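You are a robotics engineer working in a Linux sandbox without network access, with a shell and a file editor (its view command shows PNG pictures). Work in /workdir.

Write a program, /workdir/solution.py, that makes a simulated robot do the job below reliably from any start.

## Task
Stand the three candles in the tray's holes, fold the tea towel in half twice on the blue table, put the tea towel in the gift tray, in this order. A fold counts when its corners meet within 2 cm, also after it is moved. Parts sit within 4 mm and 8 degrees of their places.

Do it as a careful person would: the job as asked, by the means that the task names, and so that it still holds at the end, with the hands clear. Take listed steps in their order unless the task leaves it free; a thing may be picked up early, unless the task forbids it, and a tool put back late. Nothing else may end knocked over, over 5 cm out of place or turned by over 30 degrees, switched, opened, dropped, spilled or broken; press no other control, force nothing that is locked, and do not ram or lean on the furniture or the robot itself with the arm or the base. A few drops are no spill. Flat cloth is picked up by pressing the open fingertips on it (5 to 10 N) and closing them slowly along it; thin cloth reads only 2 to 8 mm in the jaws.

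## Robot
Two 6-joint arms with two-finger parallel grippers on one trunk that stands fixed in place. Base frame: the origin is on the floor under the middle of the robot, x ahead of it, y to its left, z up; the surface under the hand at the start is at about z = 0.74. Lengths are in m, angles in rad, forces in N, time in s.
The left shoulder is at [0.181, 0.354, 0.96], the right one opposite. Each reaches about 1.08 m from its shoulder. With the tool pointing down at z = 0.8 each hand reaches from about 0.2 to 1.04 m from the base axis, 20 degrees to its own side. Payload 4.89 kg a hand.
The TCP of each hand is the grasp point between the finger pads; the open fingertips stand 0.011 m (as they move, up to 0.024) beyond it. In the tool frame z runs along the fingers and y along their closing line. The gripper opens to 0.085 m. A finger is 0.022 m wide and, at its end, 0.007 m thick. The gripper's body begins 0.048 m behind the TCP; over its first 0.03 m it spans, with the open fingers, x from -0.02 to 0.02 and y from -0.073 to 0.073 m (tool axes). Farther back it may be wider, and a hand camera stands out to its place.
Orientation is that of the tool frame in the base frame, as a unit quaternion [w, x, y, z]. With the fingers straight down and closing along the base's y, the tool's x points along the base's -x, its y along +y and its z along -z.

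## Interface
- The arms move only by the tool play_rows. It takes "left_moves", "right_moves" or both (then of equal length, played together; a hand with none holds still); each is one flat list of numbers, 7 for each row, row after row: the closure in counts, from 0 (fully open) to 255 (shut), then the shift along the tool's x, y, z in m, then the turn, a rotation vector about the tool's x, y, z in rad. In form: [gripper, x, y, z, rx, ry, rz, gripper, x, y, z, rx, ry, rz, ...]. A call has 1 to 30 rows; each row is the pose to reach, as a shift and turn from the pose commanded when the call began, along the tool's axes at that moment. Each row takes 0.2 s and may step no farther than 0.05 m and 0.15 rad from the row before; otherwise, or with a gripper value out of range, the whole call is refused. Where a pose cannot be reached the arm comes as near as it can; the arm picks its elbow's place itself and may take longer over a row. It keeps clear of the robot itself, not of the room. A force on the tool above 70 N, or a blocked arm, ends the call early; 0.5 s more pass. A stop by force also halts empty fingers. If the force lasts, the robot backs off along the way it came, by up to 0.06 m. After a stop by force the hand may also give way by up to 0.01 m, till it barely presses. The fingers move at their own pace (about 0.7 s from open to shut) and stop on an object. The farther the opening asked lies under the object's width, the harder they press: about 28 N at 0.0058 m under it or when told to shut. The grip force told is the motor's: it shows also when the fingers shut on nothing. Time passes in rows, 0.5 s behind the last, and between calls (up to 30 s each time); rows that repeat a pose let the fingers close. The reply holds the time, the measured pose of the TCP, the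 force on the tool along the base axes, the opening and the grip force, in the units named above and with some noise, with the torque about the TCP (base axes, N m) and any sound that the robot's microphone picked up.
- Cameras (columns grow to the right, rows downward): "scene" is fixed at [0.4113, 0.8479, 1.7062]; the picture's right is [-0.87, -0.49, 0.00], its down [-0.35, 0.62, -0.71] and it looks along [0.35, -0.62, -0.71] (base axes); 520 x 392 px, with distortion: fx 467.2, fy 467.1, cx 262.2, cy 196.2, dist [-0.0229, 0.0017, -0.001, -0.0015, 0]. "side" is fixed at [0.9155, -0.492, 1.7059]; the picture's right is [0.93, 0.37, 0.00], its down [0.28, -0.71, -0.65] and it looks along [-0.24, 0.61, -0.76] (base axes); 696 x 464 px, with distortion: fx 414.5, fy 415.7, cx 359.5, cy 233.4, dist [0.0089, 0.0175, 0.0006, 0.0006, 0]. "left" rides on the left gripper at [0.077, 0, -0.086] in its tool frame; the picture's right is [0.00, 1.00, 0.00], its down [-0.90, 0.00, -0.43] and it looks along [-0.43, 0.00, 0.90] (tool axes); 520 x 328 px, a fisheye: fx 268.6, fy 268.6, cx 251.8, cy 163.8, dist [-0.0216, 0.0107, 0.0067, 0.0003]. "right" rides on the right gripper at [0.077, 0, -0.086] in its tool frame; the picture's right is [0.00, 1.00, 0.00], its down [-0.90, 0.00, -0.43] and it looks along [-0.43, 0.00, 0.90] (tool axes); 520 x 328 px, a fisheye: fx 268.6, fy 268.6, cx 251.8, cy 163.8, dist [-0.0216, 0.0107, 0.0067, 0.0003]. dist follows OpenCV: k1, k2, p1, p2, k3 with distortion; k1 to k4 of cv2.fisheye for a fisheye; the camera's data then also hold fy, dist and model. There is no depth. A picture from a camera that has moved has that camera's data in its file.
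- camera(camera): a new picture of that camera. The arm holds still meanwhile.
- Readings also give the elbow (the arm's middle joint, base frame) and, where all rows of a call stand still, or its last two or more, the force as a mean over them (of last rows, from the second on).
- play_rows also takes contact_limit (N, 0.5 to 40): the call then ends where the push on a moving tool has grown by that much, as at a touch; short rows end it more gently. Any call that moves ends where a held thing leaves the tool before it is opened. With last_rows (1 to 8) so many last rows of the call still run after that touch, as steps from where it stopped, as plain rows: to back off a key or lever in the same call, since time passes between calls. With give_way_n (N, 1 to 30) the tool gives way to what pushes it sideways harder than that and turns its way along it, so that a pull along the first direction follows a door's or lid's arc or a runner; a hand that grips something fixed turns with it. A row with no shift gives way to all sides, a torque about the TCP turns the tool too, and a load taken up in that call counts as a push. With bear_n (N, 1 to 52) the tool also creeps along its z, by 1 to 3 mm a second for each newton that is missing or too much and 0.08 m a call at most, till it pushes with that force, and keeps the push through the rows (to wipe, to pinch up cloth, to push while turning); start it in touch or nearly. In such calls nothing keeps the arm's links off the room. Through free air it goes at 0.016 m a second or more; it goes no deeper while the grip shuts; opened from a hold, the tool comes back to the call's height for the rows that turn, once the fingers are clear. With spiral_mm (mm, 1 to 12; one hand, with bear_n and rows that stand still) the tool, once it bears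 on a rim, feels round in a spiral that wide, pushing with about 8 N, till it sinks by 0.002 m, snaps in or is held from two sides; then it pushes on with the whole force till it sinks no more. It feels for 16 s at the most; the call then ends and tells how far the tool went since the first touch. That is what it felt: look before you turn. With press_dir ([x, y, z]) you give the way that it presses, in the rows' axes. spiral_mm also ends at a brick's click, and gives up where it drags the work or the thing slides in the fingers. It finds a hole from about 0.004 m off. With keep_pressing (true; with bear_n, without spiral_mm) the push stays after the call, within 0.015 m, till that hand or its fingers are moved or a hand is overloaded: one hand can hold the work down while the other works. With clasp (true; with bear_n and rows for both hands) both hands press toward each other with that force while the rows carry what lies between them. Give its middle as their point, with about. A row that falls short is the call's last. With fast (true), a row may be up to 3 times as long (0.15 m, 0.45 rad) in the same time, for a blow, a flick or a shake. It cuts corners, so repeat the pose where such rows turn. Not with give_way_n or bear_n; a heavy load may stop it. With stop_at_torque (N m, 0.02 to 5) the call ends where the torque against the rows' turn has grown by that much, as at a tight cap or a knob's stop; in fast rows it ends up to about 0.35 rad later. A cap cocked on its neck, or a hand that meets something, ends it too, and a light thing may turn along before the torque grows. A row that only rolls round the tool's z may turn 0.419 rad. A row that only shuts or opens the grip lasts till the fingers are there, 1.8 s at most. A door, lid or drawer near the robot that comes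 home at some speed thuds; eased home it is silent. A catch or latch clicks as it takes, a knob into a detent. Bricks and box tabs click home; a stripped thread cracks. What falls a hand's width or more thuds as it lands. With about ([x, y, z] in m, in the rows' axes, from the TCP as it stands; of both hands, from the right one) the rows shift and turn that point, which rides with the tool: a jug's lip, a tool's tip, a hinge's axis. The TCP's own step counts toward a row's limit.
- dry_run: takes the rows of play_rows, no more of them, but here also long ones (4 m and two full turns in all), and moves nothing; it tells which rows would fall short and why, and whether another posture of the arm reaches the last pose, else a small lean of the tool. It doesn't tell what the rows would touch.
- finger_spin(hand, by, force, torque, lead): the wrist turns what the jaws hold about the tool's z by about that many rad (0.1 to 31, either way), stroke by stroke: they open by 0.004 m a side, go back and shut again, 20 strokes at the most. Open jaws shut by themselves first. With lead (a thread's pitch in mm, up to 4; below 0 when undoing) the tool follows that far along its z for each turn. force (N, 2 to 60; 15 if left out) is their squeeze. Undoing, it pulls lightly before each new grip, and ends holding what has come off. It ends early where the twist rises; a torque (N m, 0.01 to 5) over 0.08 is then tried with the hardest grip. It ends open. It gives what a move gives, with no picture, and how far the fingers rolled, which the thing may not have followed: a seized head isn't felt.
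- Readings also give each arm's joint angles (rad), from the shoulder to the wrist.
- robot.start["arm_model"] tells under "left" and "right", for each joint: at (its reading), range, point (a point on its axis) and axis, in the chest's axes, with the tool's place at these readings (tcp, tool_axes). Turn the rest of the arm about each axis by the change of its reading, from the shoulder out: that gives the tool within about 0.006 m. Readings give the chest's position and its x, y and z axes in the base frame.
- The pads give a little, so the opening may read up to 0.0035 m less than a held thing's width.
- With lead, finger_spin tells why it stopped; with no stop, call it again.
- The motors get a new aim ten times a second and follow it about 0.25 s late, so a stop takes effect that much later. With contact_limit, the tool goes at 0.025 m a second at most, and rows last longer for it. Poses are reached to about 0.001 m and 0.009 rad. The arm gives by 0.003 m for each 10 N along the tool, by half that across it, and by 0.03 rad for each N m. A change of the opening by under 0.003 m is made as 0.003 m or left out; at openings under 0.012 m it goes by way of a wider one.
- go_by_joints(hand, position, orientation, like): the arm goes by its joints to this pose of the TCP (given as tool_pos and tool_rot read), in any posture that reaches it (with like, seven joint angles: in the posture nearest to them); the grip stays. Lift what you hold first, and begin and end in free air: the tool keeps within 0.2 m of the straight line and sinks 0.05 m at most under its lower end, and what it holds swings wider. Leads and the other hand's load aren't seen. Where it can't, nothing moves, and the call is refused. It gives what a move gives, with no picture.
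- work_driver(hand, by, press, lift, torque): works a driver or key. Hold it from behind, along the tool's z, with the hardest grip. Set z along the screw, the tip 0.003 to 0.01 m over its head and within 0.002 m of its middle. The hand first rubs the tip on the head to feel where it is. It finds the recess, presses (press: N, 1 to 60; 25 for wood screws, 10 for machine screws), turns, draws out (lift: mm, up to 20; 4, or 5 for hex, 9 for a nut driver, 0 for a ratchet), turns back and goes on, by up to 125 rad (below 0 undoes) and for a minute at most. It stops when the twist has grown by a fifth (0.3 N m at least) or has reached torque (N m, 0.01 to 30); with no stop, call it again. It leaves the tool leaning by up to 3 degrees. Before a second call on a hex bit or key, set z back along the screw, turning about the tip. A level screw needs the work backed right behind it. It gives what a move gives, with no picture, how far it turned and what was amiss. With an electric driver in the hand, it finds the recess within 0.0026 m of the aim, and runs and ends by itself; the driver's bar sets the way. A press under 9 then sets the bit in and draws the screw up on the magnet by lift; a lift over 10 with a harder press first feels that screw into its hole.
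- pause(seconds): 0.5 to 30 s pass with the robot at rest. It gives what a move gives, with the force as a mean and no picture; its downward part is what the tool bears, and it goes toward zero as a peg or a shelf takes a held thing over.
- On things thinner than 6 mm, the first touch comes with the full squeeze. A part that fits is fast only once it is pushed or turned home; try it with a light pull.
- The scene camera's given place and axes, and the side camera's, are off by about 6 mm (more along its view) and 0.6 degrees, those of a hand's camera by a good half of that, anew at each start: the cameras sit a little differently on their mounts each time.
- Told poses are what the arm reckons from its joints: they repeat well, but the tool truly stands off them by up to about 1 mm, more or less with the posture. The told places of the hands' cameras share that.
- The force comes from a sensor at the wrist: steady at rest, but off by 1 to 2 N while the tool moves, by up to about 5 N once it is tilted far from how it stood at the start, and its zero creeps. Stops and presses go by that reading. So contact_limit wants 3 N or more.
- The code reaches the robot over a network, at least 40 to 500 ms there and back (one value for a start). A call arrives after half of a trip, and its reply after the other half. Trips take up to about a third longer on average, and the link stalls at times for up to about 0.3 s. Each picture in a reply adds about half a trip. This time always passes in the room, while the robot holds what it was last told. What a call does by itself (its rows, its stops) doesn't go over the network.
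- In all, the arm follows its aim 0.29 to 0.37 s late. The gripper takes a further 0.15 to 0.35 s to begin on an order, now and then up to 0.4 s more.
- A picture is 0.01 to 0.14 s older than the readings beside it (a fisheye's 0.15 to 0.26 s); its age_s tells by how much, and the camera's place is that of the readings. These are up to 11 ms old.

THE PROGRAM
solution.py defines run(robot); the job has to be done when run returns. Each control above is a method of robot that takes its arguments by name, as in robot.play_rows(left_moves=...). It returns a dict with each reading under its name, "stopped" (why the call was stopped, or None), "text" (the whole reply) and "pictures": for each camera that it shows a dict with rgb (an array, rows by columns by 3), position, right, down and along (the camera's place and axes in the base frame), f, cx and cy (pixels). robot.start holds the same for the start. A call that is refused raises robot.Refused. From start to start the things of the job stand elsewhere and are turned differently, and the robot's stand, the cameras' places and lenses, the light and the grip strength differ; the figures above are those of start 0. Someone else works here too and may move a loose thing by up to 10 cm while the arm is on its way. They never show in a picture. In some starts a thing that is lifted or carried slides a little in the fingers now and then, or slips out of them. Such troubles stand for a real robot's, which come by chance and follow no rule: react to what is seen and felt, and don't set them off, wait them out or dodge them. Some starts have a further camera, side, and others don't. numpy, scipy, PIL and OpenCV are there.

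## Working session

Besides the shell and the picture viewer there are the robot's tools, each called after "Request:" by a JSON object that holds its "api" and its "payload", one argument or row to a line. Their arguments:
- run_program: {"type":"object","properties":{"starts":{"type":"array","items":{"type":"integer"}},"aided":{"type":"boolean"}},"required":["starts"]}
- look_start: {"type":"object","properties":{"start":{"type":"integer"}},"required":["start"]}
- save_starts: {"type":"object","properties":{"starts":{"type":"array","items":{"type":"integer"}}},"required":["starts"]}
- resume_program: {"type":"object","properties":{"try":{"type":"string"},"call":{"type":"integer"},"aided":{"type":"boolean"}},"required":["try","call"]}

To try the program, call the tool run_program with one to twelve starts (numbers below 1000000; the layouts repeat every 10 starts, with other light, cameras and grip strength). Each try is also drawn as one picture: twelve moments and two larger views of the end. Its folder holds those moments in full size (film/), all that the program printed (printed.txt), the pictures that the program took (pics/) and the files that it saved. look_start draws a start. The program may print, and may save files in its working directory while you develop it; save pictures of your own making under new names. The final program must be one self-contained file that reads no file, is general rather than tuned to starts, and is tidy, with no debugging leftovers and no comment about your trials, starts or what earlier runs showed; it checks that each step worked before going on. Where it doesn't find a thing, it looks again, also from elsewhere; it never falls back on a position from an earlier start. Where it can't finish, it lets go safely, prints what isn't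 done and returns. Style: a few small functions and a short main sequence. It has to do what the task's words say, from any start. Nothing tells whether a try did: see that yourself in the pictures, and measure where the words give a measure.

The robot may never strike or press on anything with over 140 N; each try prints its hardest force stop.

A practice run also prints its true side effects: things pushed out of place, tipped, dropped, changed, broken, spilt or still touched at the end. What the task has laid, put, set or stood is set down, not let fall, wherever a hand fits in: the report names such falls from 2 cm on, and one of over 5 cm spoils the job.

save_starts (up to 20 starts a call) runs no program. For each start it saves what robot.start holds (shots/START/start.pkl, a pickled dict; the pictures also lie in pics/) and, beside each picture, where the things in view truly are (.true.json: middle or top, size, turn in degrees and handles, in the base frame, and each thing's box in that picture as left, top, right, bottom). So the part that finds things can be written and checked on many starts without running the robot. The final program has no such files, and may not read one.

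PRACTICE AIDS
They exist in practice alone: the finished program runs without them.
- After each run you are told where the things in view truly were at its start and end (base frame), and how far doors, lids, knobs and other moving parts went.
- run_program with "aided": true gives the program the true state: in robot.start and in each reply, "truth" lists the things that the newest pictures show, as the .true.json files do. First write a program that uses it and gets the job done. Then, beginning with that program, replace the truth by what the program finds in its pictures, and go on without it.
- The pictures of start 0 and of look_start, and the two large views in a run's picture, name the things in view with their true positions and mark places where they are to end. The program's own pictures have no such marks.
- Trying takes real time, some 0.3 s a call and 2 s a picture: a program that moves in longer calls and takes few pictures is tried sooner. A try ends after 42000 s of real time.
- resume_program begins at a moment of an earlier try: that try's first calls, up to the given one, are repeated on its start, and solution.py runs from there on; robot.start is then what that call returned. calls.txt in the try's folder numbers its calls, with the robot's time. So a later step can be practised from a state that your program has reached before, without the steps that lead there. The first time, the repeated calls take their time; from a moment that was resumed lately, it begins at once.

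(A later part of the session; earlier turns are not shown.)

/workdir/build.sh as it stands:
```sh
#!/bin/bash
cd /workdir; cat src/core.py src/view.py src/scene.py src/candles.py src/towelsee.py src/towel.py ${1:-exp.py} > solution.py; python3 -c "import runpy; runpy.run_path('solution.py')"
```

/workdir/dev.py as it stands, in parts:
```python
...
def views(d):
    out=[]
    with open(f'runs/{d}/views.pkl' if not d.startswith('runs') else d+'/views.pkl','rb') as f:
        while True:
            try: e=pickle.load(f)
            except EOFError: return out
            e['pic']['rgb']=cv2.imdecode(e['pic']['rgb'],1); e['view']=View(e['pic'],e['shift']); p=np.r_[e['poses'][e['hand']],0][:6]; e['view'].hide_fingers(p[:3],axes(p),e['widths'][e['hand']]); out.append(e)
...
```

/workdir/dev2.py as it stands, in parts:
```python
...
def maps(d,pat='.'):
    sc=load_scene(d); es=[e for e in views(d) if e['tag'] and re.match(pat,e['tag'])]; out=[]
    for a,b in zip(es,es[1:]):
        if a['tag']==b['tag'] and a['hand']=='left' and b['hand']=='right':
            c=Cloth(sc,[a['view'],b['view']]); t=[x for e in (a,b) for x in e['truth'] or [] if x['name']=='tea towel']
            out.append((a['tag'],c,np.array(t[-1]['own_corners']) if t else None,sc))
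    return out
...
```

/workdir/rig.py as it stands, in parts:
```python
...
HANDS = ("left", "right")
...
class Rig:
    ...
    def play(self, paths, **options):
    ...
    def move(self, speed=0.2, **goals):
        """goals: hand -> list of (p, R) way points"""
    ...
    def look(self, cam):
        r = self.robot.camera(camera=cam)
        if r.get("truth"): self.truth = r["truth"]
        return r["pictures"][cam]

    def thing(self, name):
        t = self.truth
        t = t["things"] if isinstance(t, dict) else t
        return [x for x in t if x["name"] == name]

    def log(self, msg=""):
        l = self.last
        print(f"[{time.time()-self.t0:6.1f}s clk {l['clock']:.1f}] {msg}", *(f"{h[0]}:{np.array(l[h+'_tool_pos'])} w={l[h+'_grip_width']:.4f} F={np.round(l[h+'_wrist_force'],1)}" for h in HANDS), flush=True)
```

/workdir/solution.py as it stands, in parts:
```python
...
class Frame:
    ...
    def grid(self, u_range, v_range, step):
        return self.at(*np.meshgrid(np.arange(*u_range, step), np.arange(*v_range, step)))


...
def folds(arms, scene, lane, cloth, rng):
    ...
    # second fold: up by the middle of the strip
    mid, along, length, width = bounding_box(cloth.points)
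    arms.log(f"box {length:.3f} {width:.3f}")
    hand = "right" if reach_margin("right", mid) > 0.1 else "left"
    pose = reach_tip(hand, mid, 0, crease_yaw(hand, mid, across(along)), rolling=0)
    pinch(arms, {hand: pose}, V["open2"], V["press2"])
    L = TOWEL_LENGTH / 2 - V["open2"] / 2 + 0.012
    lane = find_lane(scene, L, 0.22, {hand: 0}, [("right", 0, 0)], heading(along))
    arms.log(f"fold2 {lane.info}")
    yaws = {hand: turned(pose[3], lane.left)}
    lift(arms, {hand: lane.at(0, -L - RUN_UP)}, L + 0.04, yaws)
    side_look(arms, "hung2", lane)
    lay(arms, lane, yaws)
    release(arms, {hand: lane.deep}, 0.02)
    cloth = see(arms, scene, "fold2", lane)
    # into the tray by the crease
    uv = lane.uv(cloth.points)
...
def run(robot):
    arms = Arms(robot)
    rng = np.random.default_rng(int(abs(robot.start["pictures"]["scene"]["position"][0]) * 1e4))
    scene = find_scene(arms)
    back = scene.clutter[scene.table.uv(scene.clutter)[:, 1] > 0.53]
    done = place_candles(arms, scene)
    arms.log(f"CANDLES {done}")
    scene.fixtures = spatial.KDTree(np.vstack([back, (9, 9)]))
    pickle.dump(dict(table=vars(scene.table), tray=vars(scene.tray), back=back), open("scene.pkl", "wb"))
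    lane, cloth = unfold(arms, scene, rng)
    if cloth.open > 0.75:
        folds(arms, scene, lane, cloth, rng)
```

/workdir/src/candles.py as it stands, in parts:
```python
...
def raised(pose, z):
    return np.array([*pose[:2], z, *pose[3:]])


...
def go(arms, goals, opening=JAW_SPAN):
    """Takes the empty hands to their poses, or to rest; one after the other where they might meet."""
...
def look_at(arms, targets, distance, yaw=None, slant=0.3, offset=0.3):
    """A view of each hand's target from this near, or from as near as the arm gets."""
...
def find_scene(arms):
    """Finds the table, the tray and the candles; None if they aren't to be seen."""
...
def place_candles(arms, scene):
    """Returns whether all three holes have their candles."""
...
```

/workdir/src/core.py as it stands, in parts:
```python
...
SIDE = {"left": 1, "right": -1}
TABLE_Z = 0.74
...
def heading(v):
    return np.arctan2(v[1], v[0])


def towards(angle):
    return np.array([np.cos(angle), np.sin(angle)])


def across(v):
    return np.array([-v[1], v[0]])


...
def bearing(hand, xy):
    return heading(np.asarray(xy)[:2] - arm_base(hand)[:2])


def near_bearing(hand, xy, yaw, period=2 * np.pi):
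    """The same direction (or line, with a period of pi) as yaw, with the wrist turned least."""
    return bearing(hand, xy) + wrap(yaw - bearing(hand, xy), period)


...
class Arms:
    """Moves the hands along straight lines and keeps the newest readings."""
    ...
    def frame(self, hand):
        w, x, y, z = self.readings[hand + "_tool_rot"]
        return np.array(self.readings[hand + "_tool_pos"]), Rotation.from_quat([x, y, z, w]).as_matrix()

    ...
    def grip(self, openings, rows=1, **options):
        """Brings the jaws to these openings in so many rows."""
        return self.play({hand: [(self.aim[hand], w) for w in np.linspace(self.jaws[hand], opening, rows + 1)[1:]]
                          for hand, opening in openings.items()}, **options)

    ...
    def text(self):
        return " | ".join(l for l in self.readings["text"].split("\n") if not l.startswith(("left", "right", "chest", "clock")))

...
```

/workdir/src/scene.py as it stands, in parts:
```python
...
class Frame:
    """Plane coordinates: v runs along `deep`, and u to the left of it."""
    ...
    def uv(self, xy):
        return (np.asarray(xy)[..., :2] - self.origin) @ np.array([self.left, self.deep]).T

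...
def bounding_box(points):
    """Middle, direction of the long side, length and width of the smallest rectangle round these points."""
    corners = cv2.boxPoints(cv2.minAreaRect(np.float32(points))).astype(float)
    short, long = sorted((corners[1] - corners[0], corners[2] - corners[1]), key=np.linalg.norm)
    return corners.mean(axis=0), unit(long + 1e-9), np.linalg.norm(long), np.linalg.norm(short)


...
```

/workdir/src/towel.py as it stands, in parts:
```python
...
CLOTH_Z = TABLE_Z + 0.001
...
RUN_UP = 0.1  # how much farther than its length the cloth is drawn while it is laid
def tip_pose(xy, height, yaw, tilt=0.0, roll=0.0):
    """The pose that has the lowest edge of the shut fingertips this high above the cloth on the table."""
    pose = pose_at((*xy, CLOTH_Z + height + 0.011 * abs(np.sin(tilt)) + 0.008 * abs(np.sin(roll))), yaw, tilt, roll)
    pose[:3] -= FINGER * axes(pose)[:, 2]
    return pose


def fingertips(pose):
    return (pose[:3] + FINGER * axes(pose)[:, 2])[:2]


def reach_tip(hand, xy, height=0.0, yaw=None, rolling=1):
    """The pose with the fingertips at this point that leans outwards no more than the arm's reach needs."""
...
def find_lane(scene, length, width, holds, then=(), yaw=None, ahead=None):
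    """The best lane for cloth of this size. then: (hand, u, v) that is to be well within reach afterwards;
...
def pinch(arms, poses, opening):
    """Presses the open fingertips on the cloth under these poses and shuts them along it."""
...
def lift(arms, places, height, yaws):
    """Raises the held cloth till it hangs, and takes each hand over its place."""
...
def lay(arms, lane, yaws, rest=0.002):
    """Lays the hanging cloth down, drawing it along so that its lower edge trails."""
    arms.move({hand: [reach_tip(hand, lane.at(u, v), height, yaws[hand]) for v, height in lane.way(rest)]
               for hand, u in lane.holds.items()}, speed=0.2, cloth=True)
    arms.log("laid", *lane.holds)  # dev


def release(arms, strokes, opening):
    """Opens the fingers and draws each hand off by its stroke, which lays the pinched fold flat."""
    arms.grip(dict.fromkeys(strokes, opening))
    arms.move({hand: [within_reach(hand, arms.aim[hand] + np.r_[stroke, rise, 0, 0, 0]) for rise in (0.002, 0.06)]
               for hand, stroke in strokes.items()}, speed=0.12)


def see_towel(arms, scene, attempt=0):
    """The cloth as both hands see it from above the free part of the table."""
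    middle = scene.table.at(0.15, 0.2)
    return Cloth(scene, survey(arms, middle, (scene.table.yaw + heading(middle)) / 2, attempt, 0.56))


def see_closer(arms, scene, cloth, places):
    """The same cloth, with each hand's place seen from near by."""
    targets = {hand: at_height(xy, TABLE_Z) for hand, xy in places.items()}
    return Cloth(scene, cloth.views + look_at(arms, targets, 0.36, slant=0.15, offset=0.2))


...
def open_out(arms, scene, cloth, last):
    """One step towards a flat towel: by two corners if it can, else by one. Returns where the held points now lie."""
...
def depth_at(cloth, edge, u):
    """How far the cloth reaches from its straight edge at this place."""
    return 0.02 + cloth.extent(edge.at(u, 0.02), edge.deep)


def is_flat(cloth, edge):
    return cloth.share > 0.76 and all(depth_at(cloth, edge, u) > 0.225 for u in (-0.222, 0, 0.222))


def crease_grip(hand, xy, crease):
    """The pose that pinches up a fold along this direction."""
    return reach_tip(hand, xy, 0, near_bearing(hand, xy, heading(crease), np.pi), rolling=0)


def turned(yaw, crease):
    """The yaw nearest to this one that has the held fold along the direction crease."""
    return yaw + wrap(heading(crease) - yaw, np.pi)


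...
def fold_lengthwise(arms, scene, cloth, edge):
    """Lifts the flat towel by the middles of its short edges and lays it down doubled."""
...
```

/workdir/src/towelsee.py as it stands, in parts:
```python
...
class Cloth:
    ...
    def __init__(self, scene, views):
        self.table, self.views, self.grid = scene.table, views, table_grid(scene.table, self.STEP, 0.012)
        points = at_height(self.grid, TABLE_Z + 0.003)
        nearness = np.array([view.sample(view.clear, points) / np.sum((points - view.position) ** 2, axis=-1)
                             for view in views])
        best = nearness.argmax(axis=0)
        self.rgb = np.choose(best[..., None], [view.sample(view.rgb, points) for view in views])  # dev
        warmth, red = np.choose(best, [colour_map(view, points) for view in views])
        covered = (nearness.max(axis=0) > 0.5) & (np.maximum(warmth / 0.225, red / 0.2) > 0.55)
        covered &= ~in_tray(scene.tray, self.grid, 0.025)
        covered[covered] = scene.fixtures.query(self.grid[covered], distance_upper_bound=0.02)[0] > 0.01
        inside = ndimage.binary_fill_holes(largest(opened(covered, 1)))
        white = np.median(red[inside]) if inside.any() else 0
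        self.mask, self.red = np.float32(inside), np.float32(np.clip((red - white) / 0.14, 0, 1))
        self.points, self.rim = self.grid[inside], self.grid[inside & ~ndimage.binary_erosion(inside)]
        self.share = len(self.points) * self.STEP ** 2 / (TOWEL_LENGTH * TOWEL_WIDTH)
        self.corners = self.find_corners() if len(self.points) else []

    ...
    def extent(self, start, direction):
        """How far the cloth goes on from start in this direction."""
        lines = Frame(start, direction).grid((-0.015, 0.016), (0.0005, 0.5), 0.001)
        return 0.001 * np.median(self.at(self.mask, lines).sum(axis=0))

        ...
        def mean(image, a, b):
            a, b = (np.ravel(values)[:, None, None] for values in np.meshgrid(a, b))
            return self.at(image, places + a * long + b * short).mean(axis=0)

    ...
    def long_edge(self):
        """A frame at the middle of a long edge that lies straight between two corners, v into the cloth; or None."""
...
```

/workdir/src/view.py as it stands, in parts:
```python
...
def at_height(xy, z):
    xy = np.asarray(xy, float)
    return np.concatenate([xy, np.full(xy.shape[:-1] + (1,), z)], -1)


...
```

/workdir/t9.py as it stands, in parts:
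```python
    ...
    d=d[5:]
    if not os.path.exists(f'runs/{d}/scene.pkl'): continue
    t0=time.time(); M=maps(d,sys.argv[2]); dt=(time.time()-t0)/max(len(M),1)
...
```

```bash
cd /workdir && cat > exp.py <<'E'


def cloth_truth(arms):
    return np.array(arms.thing("tea towel")[0]["own_corners"])


def report(arms, tag, frame=None):
    if not arms.thing("tea towel"):
        return None
    t = arms.thing("tea towel")[0]
    c = np.array(t["own_corners"])
    apart = np.linalg.norm(c[:, None] - c, axis=-1)
    if frame is not None:
        c[:, :2] = frame.uv(c); c[:, 2] -= CLOTH_Z
    arms.log(f"== {tag}: {np.round(c * 1000).astype(int).tolist()} open {t['lies_open']} top {t['top_z']} pairs {np.sort(np.round(1000 * apart[np.triu_indices(4, 1)]).astype(int)).tolist()}")
    return np.array(t["own_corners"])


def see(arms, scene, tag, frame=None):
    arms.tag = tag
    cloth = see_towel(arms, scene)
    if not arms.thing("tea towel"):
        side_look(arms, "x")
    cloth.true = report(arms, tag, frame)
    return cloth


def side_look(arms, tag, frame=None):
    arms.truth = arms.robot.camera(camera="scene").get("truth") or arms.truth
    arms.calls += 1
    report(arms, tag, frame)


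def strip_edge(cloth, crease_side):
    """A frame at the middle of the open edge of the once folded towel, v towards its crease."""
    middle, along, _, _ = bounding_box(cloth.points)
    box = Frame(middle, across(along) * np.sign(across(along) @ crease_side))
    left, right = (box.at(u, -cloth.extent(box.at(u, 0), -box.deep)) for u in (0.2, -0.2))
    edge = Frame((left + right) / 2, across(right - left))
    left, right = (cloth.extent(edge.at(0, 0.05), sign * edge.left) for sign in (1, -1))
    return Frame(edge.at((left - right) / 2, 0), edge.deep)


def clasp(arms, hand, pose, opening, hover):
    """Shuts the fingers just above the cloth, on a fold that stands there."""
    def at(width):
        return raised(pose, pose[2] + hover - 1.6 * width ** 2)
    arms.grip({hand: opening})
    arms.move({hand: [raised(pose, arms.aim[hand][2]), at(opening)]}, speed=0.15)
    widths = np.linspace(opening, 0, 7)
    arms.play({hand: [(at(a), b) for a, b in zip(widths, widths[1:])] + [(at(0), 0.0)] * 2})
    arms.log(f"clasped {opening}", hand)


def scoop(arms, hand, nose, inward, opening=0.06, depth=0.045):
    pose = crease_grip(hand, nose + (depth - opening / 2) * inward, across(inward))
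    pose = tip_pose(fingertips(pose), 0, pose[3], pose[4], 0.06 * np.sign(across(towards(pose[3])) @ inward))
    go(arms, {hand: raised(pose, pose[2] + 0.025)}, opening)
    arms.move({hand: [raised(pose, pose[2] - 0.014)]}, contact_limit=4)
    widths, start = np.linspace(opening, 0, 9), arms.aim[hand]
    shifts = np.r_[0, 0, (opening - widths[1:]) / 2]
    arms.play({hand: [(start + np.r_[s * inward, 0, 0, 0, 0], w) for s, w in zip(shifts, np.r_[widths[1:], 0, 0])]}, bear_n=7)
    arms.log("scooped " + arms.text()[:100], hand)


def fold_across(arms, scene, edge, width, kind):
    hand = "right"
    inset, opening, length = dict(corner=(0.016, 0.06, 0.28), quarter=(0.045, 0.075, 0.24), two=(0.02, 0.075, 0.21), walk=(0.02, 0.075, 0.21))[kind]
    pose = crease_grip(hand, edge.at(0, width - inset), edge.deep)
    pinch(arms, {hand: pose}, opening)
    side_look(arms, "pinch2", edge)
    for v in dict(two=[width / 2], walk=[width - 0.055, width / 2]).get(kind, []):
        arms.move({hand: [raised(pose, pose[2] + 0.035), raised(pose, pose[2] + 0.012)]}, speed=0.1, cloth=True)
        arms.grip({hand: 0.04})
        arms.move({hand: [raised(pose, pose[2] + 0.05)]})
        side_look(arms, "ridge", edge)
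        arms.tag = "ridge"; arms.look(hand)
        pose = reach_tip(hand, edge.at(0, v), 0, pose[3], rolling=0)
        clasp(arms, hand, pose, 0.07, 0.005)
        side_look(arms, "clasp", edge)
    lane = find_lane(scene, length, 0.26, {hand: 0}, [("right", 0, 0), ("right", 0, -length)], heading(edge.left))
    arms.log(f"fold2 {lane.info}")
    yaws = {hand: turned(pose[3], lane.left)}
    lift(arms, {hand: lane.at(0, -length - RUN_UP)}, length + 0.05, yaws)
    side_look(arms, "hung2", lane)
    lay(arms, lane, yaws, 0.007)
    side_look(arms, "laid2", lane)
    release(arms, {hand: 0.02 * lane.deep}, 0.02)
    return lane


def stow(arms, scene, cloth, lane):
    middle, along, length, width = bounding_box(cloth.points)
    box = Frame(middle, along * np.sign(along @ lane.deep))
    arms.log(f"packet {length:.3f} {width:.3f} lengths {[round(1000 * (cloth.extent(box.at(u, 0), box.deep) + cloth.extent(box.at(u, 0), -box.deep))) for u in (-0.06, 0, 0.06)]} widths {[round(1000 * (cloth.extent(box.at(0, v), box.left) + cloth.extent(box.at(0, v), -box.left))) for v in (-0.09, 0, 0.09)]}")
    report(arms, "box", box)
    scoop(arms, "right", box.at(0, cloth.extent(middle, box.deep)), -box.deep)
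    side_look(arms, "scooped", box)
    pose = arms.aim["right"]
    xy, L = fingertips(pose), 0.21
    tray = Frame(scene.tray.at(0, -0.1), scene.tray.deep)
    yaw = near_bearing("right", tray.origin, pose[3] + tray.yaw - box.yaw)
    if abs(yaw - bearing("right", tray.origin)) > 2.4:
        yaw -= np.pi * np.sign(yaw - bearing("right", tray.origin))
    way = [(xy, 0.03, pose[3]), (xy - 0.1 * box.deep, L + 0.09, pose[3]), (tray.at(0, -0.27), L + 0.09, yaw), (tray.at(0, -0.27), L + 0.015, yaw)]
    arms.move({"right": [reach_tip("right", *w) for w in way]}, 0.15, cloth=True)
    side_look(arms, "hung3", tray)
    arms.move({"right": [reach_tip("right", tray.at(0, v), h, yaw) for v, h in ((-0.18, L - 0.05), (-0.04, 0.06), (0, 0.014))]}, 0.12, cloth=True)
    release(arms, {"right": 0.015 * tray.deep}, 0.02)
    arms.tag = "tray"
    look_at(arms, {"right": at_height(scene.tray.at(0, -0.17), TABLE_Z)}, 0.42, scene.tray.yaw, 0.1, 0.2)
    report(arms, "tray", tray)


def run(robot):
    arms = Arms(robot)
    rng = np.random.default_rng(int(abs(robot.start["pictures"]["scene"]["position"][0]) * 1e4))
    scene = find_scene(arms)
    back = scene.clutter[scene.table.uv(scene.clutter)[:, 1] > 0.53]
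    done = place_candles(arms, scene)
    arms.log(f"CANDLES {done}")
    scene.fixtures = spatial.KDTree(np.vstack([back, (9, 9)]))
    pickle.dump(dict(table=vars(scene.table), tray=vars(scene.tray), back=back), open("scene.pkl", "wb"))
    last = []
    for n in range(9):
        cloth = see(arms, scene, f"s{n}")
        edge = cloth.long_edge()
        arms.log(f"share {cloth.share:.2f} corners {[round(float(k.likeness), 2) for k in cloth.corners]} depths {edge and [round(1000 * depth_at(cloth, edge, u)) for u in (-0.222, 0, 0.222)]}")
        if edge and is_flat(cloth, edge):
            break
        if n == 8 or arms.readings["clock"] > 450:
            return
        last = open_out(arms, scene, cloth, last)
    arms.tag = "flat"
    lane = fold_lengthwise(arms, scene, cloth, edge)
    cloth = see(arms, scene, "fold1", lane)
    edge = strip_edge(cloth, lane.deep)
    arms.tag = "strip"
    sign = np.sign(edge.left @ lane.left * lane.holds["left"])
    cloth = see_closer(arms, scene, cloth, {hand: edge.at(sign * SIDE[hand] * 0.17, 0.08) for hand in HANDS})
    edge = strip_edge(cloth, lane.deep)
    report(arms, "strip", edge)
    kind = ("corner", "quarter", "two", "walk", "two")[rng.integers(5)]
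    arms.log(f"STRIP {kind} depths {[round(1000 * depth_at(cloth, edge, u)) for u in (-0.21, -0.15, 0, 0.15, 0.21)]} length {2 * cloth.extent(edge.at(0, 0.05), edge.left):.3f} corners {[round(float(k.likeness), 2) for k in cloth.corners]}")
    pickle.dump(vars(edge), open("edge.pkl", "wb"))
    lane = fold_across(arms, scene, edge, depth_at(cloth, edge, 0), kind)
    cloth = see(arms, scene, "fold2", lane)
    arms.tag = "packet"
    cloth = see_closer(arms, scene, cloth, {"right": cloth.points.mean(axis=0)})
    stow(arms, scene, cloth, lane)
E
./build.sh && cat rig.py | head -60
```

```text
import time, pickle
import cv2
import numpy as np
from scipy.spatial.transform import Rotation
np.set_printoptions(precision=4, suppress=True)
HANDS = ("left", "right")
UP = np.array([0, 0, 1.0])

def attitude(yaw, tilt=0.0):
    return Rotation.from_euler("ZY", [yaw, np.pi - tilt]).as_matrix()

def turn_between(a, b):
    return Rotation.from_matrix(a.T @ b).as_rotvec()

class Rig:
    def __init__(self, robot):
        self.robot, self.last = robot, robot.start
        self.aim = {h: self.pose(h) for h in HANDS}
        self.grip = {h: (0 if self.last[h+"_grip_width"] > 0.083 else 255 if self.last[h+"_grip_force"] > 10 else 255*(1-self.last[h+"_grip_width"]/0.085)) for h in HANDS}
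        self.truth = robot.start.get("truth")
        self.n = 0
        self.t0 = time.time()

    def pose(self, hand):
        w, x, y, z = self.last[hand + "_tool_rot"]
        return np.array(self.last[hand + "_tool_pos"]), Rotation.from_quat([x, y, z, w]).as_matrix()

    def play(self, paths, **options):
        rows = {}
        for hand, path in paths.items():
            p0, r0 = self.aim[hand]
            rows[hand + "_moves"] = [float(v) for p, r, g in path for v in (int(round(g)), *(r0.T @ (p - p0)), *turn_between(r0, r))]
        self.last = self.robot.play_rows(**rows, **options)
        self.n += 1
        for hand, path in paths.items():
            self.aim[hand] = self.pose(hand) if self.last["stopped"] or options else path[-1][:2]
            self.grip[hand] = path[-1][2]
        if self.last.get("truth"): self.truth = self.last["truth"]
        return self.last["stopped"]

    def move(self, speed=0.2, **goals):
        """goals: hand -> list of (p, R) way points"""
        opts = goals.pop("opts", {})
        goals = {h: g if isinstance(g, list) else [g] for h, g in goals.items()}
        paths = {h: [] for h in goals}
        at = {h: self.aim[h] for h in goals}
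        for k in range(max(len(g) for g in goals.values())):
            to = {h: g[min(k, len(g) - 1)] for h, g in goals.items()}
            to = {h: (np.array(p, float), at[h][1] if r is None else r) for h, (p, r) in to.items()}
            n = max(int(np.ceil(max(np.linalg.norm(to[h][0] - at[h][0]) / (0.2 * speed), np.linalg.norm(turn_between(at[h][1], to[h][1])) / 0.14, 1e-6))) for h in goals)
            for h in goals:
                w = turn_between(at[h][1], to[h][1])
                paths[h] += [(at[h][0] + (to[h][0] - at[h][0]) * i / n, at[h][1] @ Rotation.from_rotvec(w * i / n).as_matrix(), self.grip[h]) for i in range(1, n + 1)]
            at = to
        n = len(next(iter(paths.values())))
        for i in range(0, n, 30):
            why = self.play({h: p[i:i + 30] for h, p in paths.items()}, **opts)
            if why:
                self.log("STOPPED " + str(why))
                return why
```

```bash
cd /workdir && cat > mock.py <<'E'
"""Kinematic mock: checks rows, reach and code paths. Pictures are rendered from top views."""
import runpy, sys, os, pickle, copy
import numpy as np, cv2
from scipy.spatial.transform import Rotation
D={}; exec(open('/workdir/dev2.py').read(), D)
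class Refused(Exception): pass
class Mock:
    Refused=Refused
    def __init__(s, S, stages):
        s.S=S; s.stages=stages; s.stage=0
        st=pickle.load(open('/workdir/shots/0/start.pkl','rb')); s.lens={k:v for k,v in st['pictures']['left'].items() if k not in('rgb',)}
        s.P={h:np.array(st[h+'_tool_pos'],float) for h in S['HANDS']}; s.R={h:np.diag([-1.,1,-1]) for h in S['HANDS']}; s.w={h:.085 for h in S['HANDS']}
        s.clock=0; s.gap=9; s.start={**st,**s.read(None)}; s.held=False; s.bad=0
    def truth(s):
        return [dict(name='tea towel',own_corners=s.stages[s.stage][1].tolist(),lies_open=.5,top_z=.75,centre=[0,0,0])]
    def read(s,stopped):
        r=dict(clock=s.clock,stopped=stopped,text='ok',truth=s.truth())
        for h in s.P:
            x,y,z,w=Rotation.from_matrix(s.R[h]).as_quat()
            r.update({h+'_tool_pos':s.P[h].tolist(),h+'_tool_rot':[w,x,y,z],h+'_grip_width':max(s.w[h],.003),h+'_grip_force':0,h+'_wrist_force':[0,0,0]})
        return r
    def play_rows(s,left_moves=None,right_moves=None,**o):
        rows={h:np.reshape(m,(-1,7)) for h,m in (('left',left_moves),('right',right_moves)) if m is not None}
        assert len({len(r) for r in rows.values()})==1
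        P0,R0=dict(s.P),dict(s.R); stopped=None
        for h,r in rows.items():
            assert 1<=len(r)<=30 and r[:,0].min()>=0 and r[:,0].max()<=255,(len(r),r[:,0])
            assert np.linalg.norm(np.diff(np.vstack([[0,0,0],r[:,1:4]]),axis=0),axis=1).max()<=0.0501*(3 if o.get('fast') else 1)
            q=Rotation.from_rotvec(np.vstack([[0,0,0],r[:,4:]])); assert (q[:-1].inv()*q[1:]).magnitude().max()<=0.1501*(3 if o.get('fast') else 1),(q[:-1].inv()*q[1:]).magnitude()
        for i in range(len(r)):
            for h,r in rows.items():
                s.P[h]=P0[h]+R0[h]@r[i,1:4]; s.R[h]=R0[h]@Rotation.from_rotvec(r[i,4:]).as_matrix(); s.w[h]=.085*(1-r[i,0]/255)
                yaw,roll,pitch=Rotation.from_matrix(s.R[h]).as_euler('ZXY'); pose=np.r_[s.P[h],yaw,s.S['wrap'](np.pi-pitch),roll]
                if s.S['spare_reach'](h,pose)<-0.003: s.bad+=1; print('REACH',h,np.round(pose,2),round(s.S['spare_reach'](h,pose),3))
                tip=s.P[h][2]+s.R[h][2,2]*(0.0245-1.6*s.w[h]**2)
                if tip<0.741 and o.get('contact_limit'): s.P[h][2]+=0.741-tip; stopped='touch'
                elif tip<0.729: print('DEEP',h,np.round(pose,3))
                if s.w[h]<0.001 and s.P[h][2]>0.9: s.held=True
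            s.gap=min(s.gap,s.S['arm_gap'](s.P)); s.clock+=.2
            if len(rows)==2 and o.get('contact_limit') and np.linalg.norm(s.P['left']-s.P['right'])>0.45: stopped='touch'
            if stopped: break
        if s.held and min(s.w.values())>0.01: s.held=False; s.stage=min(s.stage+1,len(s.stages)-1)
        s.clock+=.8
        return s.read(stopped)
    def pause(s,seconds): return s.read(None)
    def camera(s,camera):
        if camera not in s.P: return dict(truth=s.truth(),pictures={})
        R=s.R[camera]; A=np.array([[0,1,0],[-.9028,0,-.43],[-.43,0,.9028]])@R.T; pos=s.P[camera]+R@[.077,0,-.086]
        L=s.lens; y,x=np.indices((328,520)); x=(x+.5-L['cx'])/L['f']; y=(y+.5-L['cy'])/L['f']; th=np.hypot(x,y)+1e-9
        ray=np.stack([np.sin(th)*x/th,np.sin(th)*y/th,np.cos(th)],-1)@A; t=(0.743-pos[2])/np.minimum(ray[...,2],-1e-3); xy=pos[:2]+t[...,None]*ray[...,:2]
        c=s.stages[s.stage][0]; uv=(c.table.uv(xy)-c.table.uv(c.grid[0,0]))/c.STEP
        rgb=cv2.remap(c.rgb,np.float32(uv),None,cv2.INTER_LINEAR,borderValue=(90,90,90)).astype(np.uint8)
        return dict(truth=s.truth(),pictures={camera:{**L,'dist':[0,0,0,0],'fy':L['f'],'rgb':rgb,'position':pos,'right':A[0],'down':A[1],'along':A[2]}})
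def mock_run(d,tags,seed=0):
    os.chdir('/workdir'); S={}; exec(open('solution.py').read(),S)
    M={t:(c,tc) for t,c,tc,sc in D['maps'](d)}; sc=D['load_scene'](d)
    os.makedirs('/tmp/mock',exist_ok=True); os.chdir('/tmp/mock')
    for f in os.listdir('.'): os.remove(f)
    robot=Mock(S,[M[t] for t in tags]); robot.start['pictures']['scene']['position']=[0.4+seed*1e-4+1e-6,0,0]
    def find_scene(arms):
        arms.rest={h:S['rest_pose'](h,S['bearing'](h,sc.table.at(S['SIDE'][h]*sc.table.length/2,0))) for h in S['HANDS']}
        arms.mount={h:np.zeros(3) for h in S['HANDS']}
        scene=S['Scene'](sc.table,sc.tray); scene.clutter=sc.back; scene.fixtures=sc.fixtures; return scene
    S['find_scene']=find_scene; S['place_candles']=lambda *a:True; S['sight_holes']=lambda *a:[]
    S['run'](robot); print('clock',round(robot.clock),'gap',round(float(robot.gap),2),'bad',robot.bad)
if __name__=='__main__':
    for seed in sys.argv[3:] or [0]: mock_run(sys.argv[1],sys.argv[2].split(','),int(seed))
E
python3 mock.py 010_start52 s0,s1,s5,fold1,fold2 0 1 2 3 4 5 6 2>&1 | tail -30; cut -c1-200 /tmp/mock/log.txt | grep -v "lifted\|laid\|pinched"
```

```text
clock 131 gap 0.33 bad 0
clock 131 gap 0.33 bad 0
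clock 123 gap 0.33 bad 0
clock 123 gap 0.33 bad 0
clock 139 gap 0.33 bad 0
clock 131 gap 0.33 bad 0
clock 123 gap 0.33 bad 0
#0 [0s clk 0.0] CANDLES True
#3 [0s clk 2.8] == s0: [[977, 80, 741], [869, -35, 741], [717, -25, 741], [857, 107, 764]] open 0.5 top 0.75 pairs [125, 144, 152, 158, 194, 280]
#3 [0s clk 2.8] share 0.23 corners [] depths None
#3 [1s clk 2.8] chosen l0:0.50/34
#7 [1s clk 9.8] trail left [0.51 0.14] 90 room 0.048 reach 0.120 apart 1.00 edge False
#14 [2s clk 28.0] == s1: [[786, 507, 744], [824, 143, 752], [580, 6, 750], [703, 390, 741]] open 0.5 top 0.75 pairs [143, 275, 280, 366, 403, 542]
#14 [2s clk 28.0] share 0.45 corners [0.79, 0.71] depths None
#14 [2s clk 28.0] chosen l0:0.71/3 r2:0.60/63
#21 [2s clk 41.4] taut 0.513 True l:[ 0.74   0.357  1.146 -0.     0.     0.   ] w=0.0030 F=[0 0 0] r:[ 0.74  -0.157  1.146 -0.     0.     0.   ] w=0.0030 F=[0 0 0]
#21 [3s clk 41.4] spread [0.17 0.36] 0 room 0.046 reach 0.108 apart 0.29 edge True
#28 [3s clk 53.4] == s2: [[910, 276, 741], [956, -160, 748], [640, -99, 743], [773, 371, 741]] open 0.5 top 0.75 pairs [167, 322, 438, 462, 488, 562]
#28 [3s clk 53.4] share 0.85 corners [0.99, 0.81, 0.73] depths [332, 309, 244]
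#31 [3s clk 55.4] ends [array([243., 172.]), array([-242.,  177.])] true [[189, 161], [-220, 320], [-244, -1], [244, 4]] off [array([227., 172.]), array([-226.,  177.])]
#36 [4s clk 63.0] fold1 [0.11 0.2 ] 0 room 0.033 reach 0.083 apart 0.25 edge True
#38 [4s clk 66.8] taut 0.504 True l:[0.655 0.332 0.98  1.571 0.    0.   ] w=0.0030 F=[0 0 0] r:[ 0.655 -0.172  0.98   1.571  0.     0.   ] w=0.0030 F=[0 0 0]
#44 [4s clk 76.8] == fold1: [[238, -150, 2], [-253, -131, 0], [-244, -139, 4], [249, -120, 0]] open 0.5 top 0.75 pairs [13, 32, 482, 491, 493, 502]
#47 [4s clk 78.8] == strip: [[241, 7, 2], [-250, 6, 0], [-241, -2, 4], [251, 37, 0]] open 0.5 top 0.75 pairs [13, 32, 482, 491, 493, 502]
#47 [4s clk 78.8] STRIP corner depths [177, 175, 174, 186, 195] length 0.508 corners [0.96, 0.96]
#52 [4s clk 85.2] == pinch2: [[241, 7, 2], [-250, 6, 0], [-241, -2, 4], [251, 37, 0]] open 0.5 top 0.75 pairs [13, 32, 482, 491, 493, 502]
#52 [5s clk 85.2] fold2 [-0.11  0.18] -90 room 0.038 reach 0.064 apart 1.00 edge False
#54 [5s clk 88.0] == hung2: [[-130, -458, 2], [-111, 33, 0], [-119, 24, 4], [-100, -469, 0]] open 0.5 top 0.75 pairs [13, 32, 482, 491, 493, 502]
#61 [5s clk 98.0] == fold2: [[-6, -326, 1], [57, -253, 0], [-49, -204, 0], [-48, -224, 8]] open 0.5 top 0.75 pairs [22, 96, 109, 111, 117, 129]
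#63 [5s clk 100.2] packet 0.348 0.189 lengths [334, 313, 202] widths [180, 170, 144]
#63 [5s clk 100.2] == box: [[-40, -174, 1], [25, -102, 0], [-81, -52, 0], [-80, -72, 8]] open 0.5 top 0.75 pairs [22, 96, 109, 111, 117, 129]
#66 [5s clk 106.2] scooped ok r:[ 0.789 -0.113  0.76  -0.015  0.     0.06 ] w=0.0030 F=[0 0 0]
#67 [5s clk 106.2] == scooped: [[-40, -174, 1], [25, -102, 0], [-81, -52, 0], [-80, -72, 8]] open 0.5 top 0.75 pairs [22, 96, 109, 111, 117, 129]
#69 [5s clk 112.8] == hung3: [[555, -92, 1], [481, -31, 0], [434, -137, 0], [454, -136, 8]] open 0.5 top 0.75 pairs [22, 96, 109, 111, 117, 129]
#74 [5s clk 122.6] == tray: [[555, -92, 1], [481, -31, 0], [434, -137, 0], [454, -136, 8]] open 0.5 top 0.75 pairs [22, 96, 109, 111, 117, 129]
```

Request:
{"api": "run_program", "payload": {
  "starts": [61,63,64,65,66,67,68,69,70,71,72,73],
  "aided": true
}}

```text
start 61: the program ran to its end; ended at 373 s after 157 calls; force stops 0; side effects: none; picture: runs/011_start61/film.png
truly, at the start (base frame, m): amber candle middle [0.776, -0.135, 0.775], turned -27.0 degrees; amber candle middle [0.883, -0.255, 0.775], turned -168.0 degrees; amber candle middle [0.828, -0.33, 0.775], turned 164.0 degrees; tea towel middle [0.634, -0.41, 0.765], its own corners [[0.774, -0.461, 0.741], [0.638, -0.466, 0.741], [0.543, -0.347, 0.746], [0.672, -0.269, 0.741]], 25% lying open; blue table top [0.707, -0.608, 0.74], turned -135.0 degrees; gift tray top [0.361, -0.735, 0.745], turned -135.0 degrees; gift tray middle [0.389, -0.764, 0.76], turned -135.0 degrees
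truly, at the end (base frame, m): amber candle middle [0.544, -0.813, 0.78], turned -84.0 degrees; amber candle middle [0.49, -0.865, 0.78], turned 135.0 degrees; amber candle middle [0.439, -0.92, 0.78], turned 105.0 degrees; tea towel middle [0.361, -0.729, 0.752], its own corners [[0.216, -0.709, 0.749], [0.245, -0.672, 0.746], [0.224, -0.692, 0.746], [0.215, -0.7, 0.747]], 25% lying open; blue table top [0.707, -0.608, 0.74], turned -135.0 degrees; gift tray top [0.361, -0.736, 0.745], turned -135.0 degrees; gift tray middle [0.389, -0.764, 0.76], turned -135.0 degrees

start 63: the program ran to its end; ended at 374 s after 165 calls; force stops 0; side effects: none; picture: runs/011_start63/film.png
truly, at the start (base frame, m): amber candle middle [0.85, 0.51, 0.775], turned -94.0 degrees; amber candle middle [0.977, 0.351, 0.775], turned 175.0 degrees; amber candle middle [0.702, 0.506, 0.775], turned 164.0 degrees; tea towel middle [0.73, 0.155, 0.764], its own corners [[0.851, 0.257, 0.741], [0.782, 0.121, 0.741], [0.623, 0.076, 0.741], [0.681, 0.262, 0.751]], 27% lying open; blue table top [0.93, 0.07, 0.74], turned -90.0 degrees; gift tray top [0.775, -0.265, 0.745], turned -90.0 degrees; gift tray middle [0.815, -0.265, 0.76], turned -90.0 degrees
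truly, at the end (base frame, m): amber candle middle [0.96, -0.192, 0.78], turned -143.0 degrees; amber candle middle [0.959, -0.266, 0.78], turned 131.0 degrees; amber candle middle [0.959, -0.339, 0.78], turned 105.0 degrees; tea towel middle [0.776, -0.273, 0.754], its own corners [[0.675, -0.357, 0.747], [0.684, -0.298, 0.746], [0.654, -0.348, 0.746], [0.656, -0.354, 0.747]], 23% lying open; blue table top [0.93, 0.07, 0.74], turned -90.0 degrees; gift tray top [0.775, -0.265, 0.745], turned -90.0 degrees; gift tray middle [0.815, -0.265, 0.76], turned -90.0 degrees

start 64: the program ran to its end; ended at 466 s after 203 calls; force stops 0; side effects: none; picture: runs/011_start64/film.png
truly, at the start (base frame, m): amber candle middle [0.827, 0.371, 0.775], turned -161.0 degrees; amber candle middle [0.921, 0.363, 0.775], turned -11.0 degrees; amber candle middle [0.768, 0.184, 0.775], turned -103.0 degrees; tea towel middle [0.946, 0.028, 0.765], its own corners [[1.045, 0.14, 0.741], [0.991, 0.003, 0.741], [0.846, -0.046, 0.741], [0.916, 0.082, 0.798]], 22% lying open; blue table top [1.03, -0.03, 0.74], turned -90.0 degrees; gift tray top [0.875, -0.365, 0.745], turned -90.0 degrees
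truly, at the end (base frame, m): amber candle middle [0.769, 0.148, 0.775], turned -166.0 degrees; amber candle middle [0.922, 0.363, 0.775], turned -11.0 degrees; amber candle middle [1.118, -0.57, 0.78], turned -142.0 degrees; tea towel middle [1.041, -0.013, 0.748], its own corners [[1.078, 0.268, 0.748], [0.941, -0.185, 0.741], [1.058, -0.248, 0.741], [0.871, 0.065, 0.741]], 42% lying open; blue table top [1.03, -0.03, 0.74], turned -90.0 degrees; gift tray top [0.936, -0.492, 0.745], turned -92.0 degrees

start 65: the program ran to its end; ended at 429 s after 171 calls; force stops 0; side effects: none; picture: runs/011_start65/film.png
truly, at the start (base frame, m): amber candle middle [0.794, 0.244, 0.775], turned 112.0 degrees; amber candle middle [0.681, 0.401, 0.775], turned 148.0 degrees; amber candle middle [0.9, 0.286, 0.775], turned -167.0 degrees; tea towel middle [0.816, 0.042, 0.763], its own corners [[0.943, 0.12, 0.741], [0.861, -0.001, 0.741], [0.704, -0.03, 0.741], [0.783, 0.123, 0.758]], 23% lying open; blue table top [0.93, -0.03, 0.74], turned -90.0 degrees; gift tray top [0.775, -0.365, 0.745], turned -90.0 degrees; gift tray middle [0.815, -0.365, 0.76], turned -90.0 degrees
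truly, at the end (base frame, m): amber candle middle [0.961, -0.439, 0.78], turned 68.0 degrees; amber candle middle [0.959, -0.365, 0.78], turned 89.0 degrees; amber candle middle [0.959, -0.291, 0.78], turned 149.0 degrees; tea towel middle [0.931, 0.086, 0.754], its own corners [[0.869, 0.215, 0.741], [0.94, -0.166, 0.75], [0.832, 0.062, 0.743], [0.948, 0.331, 0.741]], 26% lying open; blue table top [0.93, -0.03, 0.74], turned -90.0 degrees; gift tray top [0.775, -0.365, 0.745], turned -90.0 degrees

start 66: the program ran to its end; ended at 449 s after 172 calls; force stops 0; side effects: none; picture: runs/011_start66/film.png
truly, at the start (base frame, m): amber candle middle [0.86, 0.249, 0.775], turned -47.0 degrees; amber candle middle [0.982, 0.296, 0.775], turned 72.0 degrees; amber candle middle [0.778, 0.225, 0.775], turned -70.0 degrees; tea towel middle [0.774, -0.097, 0.763], its own corners [[0.892, -0.006, 0.741], [0.829, -0.137, 0.741], [0.655, -0.161, 0.741], [0.755, -0.02, 0.774]], 24% lying open; blue table top [0.93, -0.13, 0.74], turned -90.0 degrees; gift tray top [0.775, -0.465, 0.745], turned -90.0 degrees
truly, at the end (base frame, m): amber candle middle [0.956, -0.465, 0.78], turned -99.0 degrees; amber candle middle [0.957, -0.39, 0.78], turned 23.0 degrees; amber candle middle [0.959, -0.538, 0.78], turned -119.0 degrees; tea towel middle [0.853, 0.021, 0.744], its own corners [[0.703, 0.271, 0.741], [0.71, -0.215, 0.741], [0.938, -0.174, 0.746], [0.953, 0.23, 0.743]], 76% lying open; blue table top [0.93, -0.13, 0.74], turned -90.0 degrees; gift tray top [0.774, -0.465, 0.745], turned -90.0 degrees

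start 67: the program ran to its end; ended at 418 s after 162 calls; force stops 0; side effects: none; picture: runs/011_start67/film.png
truly, at the start (base frame, m): amber candle middle [0.839, 0.218, 0.775], turned 136.0 degrees; amber candle middle [0.713, 0.261, 0.775], turned 138.0 degrees; amber candle middle [0.827, 0.315, 0.775], turned -84.0 degrees; tea towel middle [0.836, 0.011, 0.764], its own corners [[0.957, 0.085, 0.741], [0.861, -0.041, 0.741], [0.731, -0.012, 0.741], [0.823, 0.061, 0.79]], 23% lying open; blue table top [0.98, -0.08, 0.74], turned -90.0 degrees; gift tray top [0.825, -0.415, 0.745], turned -90.0 degrees
truly, at the end (base frame, m): amber candle middle [1.009, -0.414, 0.78], turned 97.0 degrees; amber candle middle [1.01, -0.491, 0.78], turned 87.0 degrees; amber candle middle [1.009, -0.343, 0.78], turned -133.0 degrees; tea towel middle [0.969, 0.092, 0.744], its own corners [[1.038, 0.368, 0.741], [0.776, -0.032, 0.741], [1.059, -0.157, 0.773], [0.819, 0.191, 0.741]], 57% lying open; blue table top [0.98, -0.08, 0.74], turned -90.0 degrees; gift tray top [0.825, -0.415, 0.745], turned -90.0 degrees

start 68: the program ran to its end; ended at 500 s after 225 calls; force stops 0; side effects: none; picture: runs/011_start68/film.png
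truly, at the start (base frame, m): amber candle middle [0.829, 0.578, 0.775], turned 94.0 degrees; amber candle middle [0.913, 0.55, 0.775], turned 41.0 degrees; amber candle middle [0.778, 0.49, 0.775], turned 105.0 degrees; tea towel middle [0.855, 0.067, 0.762], its own corners [[0.979, 0.164, 0.741], [0.894, 0.039, 0.741], [0.728, 0.017, 0.741], [0.807, 0.142, 0.768]], 23% lying open; blue table top [0.98, 0.07, 0.74], turned -90.0 degrees; gift tray top [0.825, -0.265, 0.745], turned -90.0 degrees
truly, at the end (base frame, m): amber candle middle [1.012, -0.338, 0.78], turned 27.0 degrees; amber candle middle [1.01, -0.263, 0.78], turned -26.0 degrees; amber candle middle [1.011, -0.191, 0.78], turned -4.0 degrees; tea towel middle [0.813, -0.268, 0.755], its own corners [[0.714, -0.364, 0.746], [0.696, -0.331, 0.746], [0.683, -0.321, 0.781], [0.698, -0.34, 0.75]], 25% lying open; blue table top [0.98, 0.07, 0.74], turned -90.0 degrees; gift tray top [0.826, -0.265, 0.745], turned -90.0 degrees; gift tray middle [0.866, -0.265, 0.76], turned -90.0 degrees

start 69: the program ran to its end; ended at 492 s after 168 calls; force stops 0; side effects: none; picture: runs/011_start69/film.png
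truly, at the start (base frame, m): amber candle middle [0.64, 0.277, 0.775], turned 176.0 degrees; amber candle middle [1.046, 0.446, 0.775], turned -91.0 degrees; amber candle middle [0.898, 0.38, 0.775], turned 147.0 degrees; tea towel middle [0.75, 0.09, 0.763], its own corners [[0.891, 0.159, 0.741], [0.775, 0.043, 0.741], [0.642, 0.102, 0.741], [0.65, 0.223, 0.741]], 27% lying open; blue table top [0.93, 0.07, 0.74], turned -90.0 degrees; gift tray top [0.775, -0.265, 0.745], turned -90.0 degrees; gift tray middle [0.815, -0.265, 0.76], turned -90.0 degrees
truly, at the end (base frame, m): amber candle middle [0.959, -0.338, 0.78], turned 131.0 degrees; amber candle middle [0.959, -0.19, 0.78], turned -137.0 degrees; amber candle middle [0.958, -0.265, 0.78], turned 101.0 degrees; tea towel middle [0.915, 0.219, 0.752], its own corners [[0.804, 0.359, 0.741], [0.786, 0.149, 0.741], [0.988, -0.015, 0.742], [0.963, 0.417, 0.741]], 33% lying open; blue table top [0.93, 0.07, 0.74], turned -90.0 degrees; gift tray top [0.775, -0.265, 0.745], turned -90.0 degrees

start 70: the program ran to its end; ended at 473 s after 189 calls; force stops 0; side effects: none; picture: runs/011_start70/film.png
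truly, at the start (base frame, m): amber candle middle [0.885, 0.536, 0.775], turned 33.0 degrees; amber candle middle [0.749, 0.362, 0.775], turned -16.0 degrees; amber candle middle [0.906, 0.397, 0.775], turned 48.0 degrees; tea towel middle [0.901, 0.202, 0.765], its own corners [[1.019, 0.278, 0.741], [0.942, 0.158, 0.741], [0.789, 0.153, 0.741], [0.863, 0.262, 0.792]], 23% lying open; blue table top [0.98, 0.12, 0.74], turned -90.0 degrees; gift tray top [0.825, -0.215, 0.745], turned -90.0 degrees; gift tray middle [0.865, -0.215, 0.76], turned -90.0 degrees
truly, at the end (base frame, m): amber candle middle [1.011, -0.141, 0.78], turned -22.0 degrees; amber candle middle [1.012, -0.287, 0.78], turned -60.0 degrees; amber candle middle [1.012, -0.213, 0.78], turned -2.0 degrees; tea towel middle [0.944, 0.29, 0.748], its own corners [[0.962, -0.011, 0.741], [0.853, 0.441, 0.741], [0.944, 0.552, 0.747], [0.771, 0.22, 0.741]], 40% lying open; blue table top [0.98, 0.12, 0.74], turned -90.0 degrees; gift tray top [0.826, -0.215, 0.745], turned -90.0 degrees

start 71: the program ran to its end; ended at 408 s after 170 calls; force stops 0; side effects: none; picture: runs/011_start71/film.png
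truly, at the start (base frame, m): amber candle middle [0.776, -0.135, 0.775], turned -27.0 degrees; amber candle middle [0.883, -0.255, 0.775], turned -168.0 degrees; amber candle middle [0.828, -0.33, 0.775], turned 164.0 degrees; tea towel middle [0.634, -0.41, 0.765], its own corners [[0.774, -0.461, 0.741], [0.638, -0.466, 0.741], [0.543, -0.347, 0.746], [0.672, -0.27, 0.741]], 25% lying open; blue table top [0.707, -0.608, 0.74], turned -135.0 degrees; gift tray top [0.36, -0.735, 0.745], turned -135.0 degrees; gift tray middle [0.389, -0.764, 0.76], turned -135.0 degrees
truly, at the end (base frame, m): amber candle middle [0.437, -0.917, 0.78], turned -98.0 degrees; amber candle middle [0.541, -0.812, 0.78], turned 133.0 degrees; amber candle middle [0.489, -0.864, 0.78], turned 109.0 degrees; tea towel middle [0.901, -0.394, 0.745], its own corners [[0.944, -0.641, 0.741], [0.675, -0.271, 0.755], [0.877, -0.139, 0.749], [0.991, -0.582, 0.759]], 68% lying open; blue table top [0.707, -0.608, 0.74], turned -135.0 degrees; gift tray top [0.36, -0.735, 0.745], turned -135.0 degrees

start 72: the program ran to its end; ended at 435 s after 192 calls; force stops 0; side effects: none; picture: runs/011_start72/film.png
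truly, at the start (base frame, m): amber candle middle [0.776, 0.404, 0.775], turned -129.0 degrees; amber candle middle [0.91, 0.201, 0.775], turned -69.0 degrees; amber candle middle [0.665, 0.258, 0.775], turned 165.0 degrees; tea towel middle [0.846, 0.016, 0.764], its own corners [[0.977, 0.08, 0.741], [0.869, -0.034, 0.741], [0.717, -0.024, 0.741], [0.857, 0.107, 0.764]], 23% lying open; blue table top [0.93, -0.03, 0.74], turned -90.0 degrees; gift tray top [0.775, -0.365, 0.745], turned -90.0 degrees; gift tray middle [0.815, -0.365, 0.76], turned -90.0 degrees
truly, at the end (base frame, m): amber candle middle [0.96, -0.292, 0.78], turned 178.0 degrees; amber candle middle [0.958, -0.366, 0.78], turned -113.0 degrees; amber candle middle [0.959, -0.441, 0.78], turned 121.0 degrees; tea towel middle [0.864, 0.054, 0.744], its own corners [[0.935, 0.297, 0.741], [0.952, -0.144, 0.745], [0.757, -0.213, 0.742], [0.683, 0.272, 0.741]], 75% lying open; blue table top [0.93, -0.03, 0.74], turned -90.0 degrees; gift tray top [0.775, -0.365, 0.745], turned -90.0 degrees

start 73: the program ran to its end; ended at 435 s after 181 calls; force stops 0; side effects: none; picture: runs/011_start73/film.png
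truly, at the start (base frame, m): amber candle middle [0.85, 0.51, 0.775], turned -94.0 degrees; amber candle middle [0.977, 0.351, 0.775], turned 175.0 degrees; amber candle middle [0.702, 0.506, 0.775], turned 164.0 degrees; tea towel middle [0.73, 0.155, 0.764], its own corners [[0.851, 0.257, 0.741], [0.782, 0.121, 0.741], [0.623, 0.076, 0.741], [0.681, 0.262, 0.751]], 27% lying open; blue table top [0.93, 0.07, 0.74], turned -90.0 degrees; gift tray top [0.775, -0.265, 0.745], turned -90.0 degrees; gift tray middle [0.815, -0.265, 0.76], turned -90.0 degrees
truly, at the end (base frame, m): amber candle middle [0.959, -0.191, 0.78], turned -143.0 degrees; amber candle middle [0.959, -0.265, 0.78], turned 132.0 degrees; amber candle middle [0.96, -0.339, 0.78], turned 104.0 degrees; tea towel middle [0.736, -0.021, 0.742], its own corners [[0.552, -0.053, 0.713], [0.969, -0.071, 0.754], [0.735, -0.029, 0.741], [0.558, 0.005, 0.664]], 34% lying open; blue table top [0.93, 0.07, 0.74], turned -90.0 degrees; gift tray top [0.775, -0.265, 0.745], turned -90.0 degrees
```

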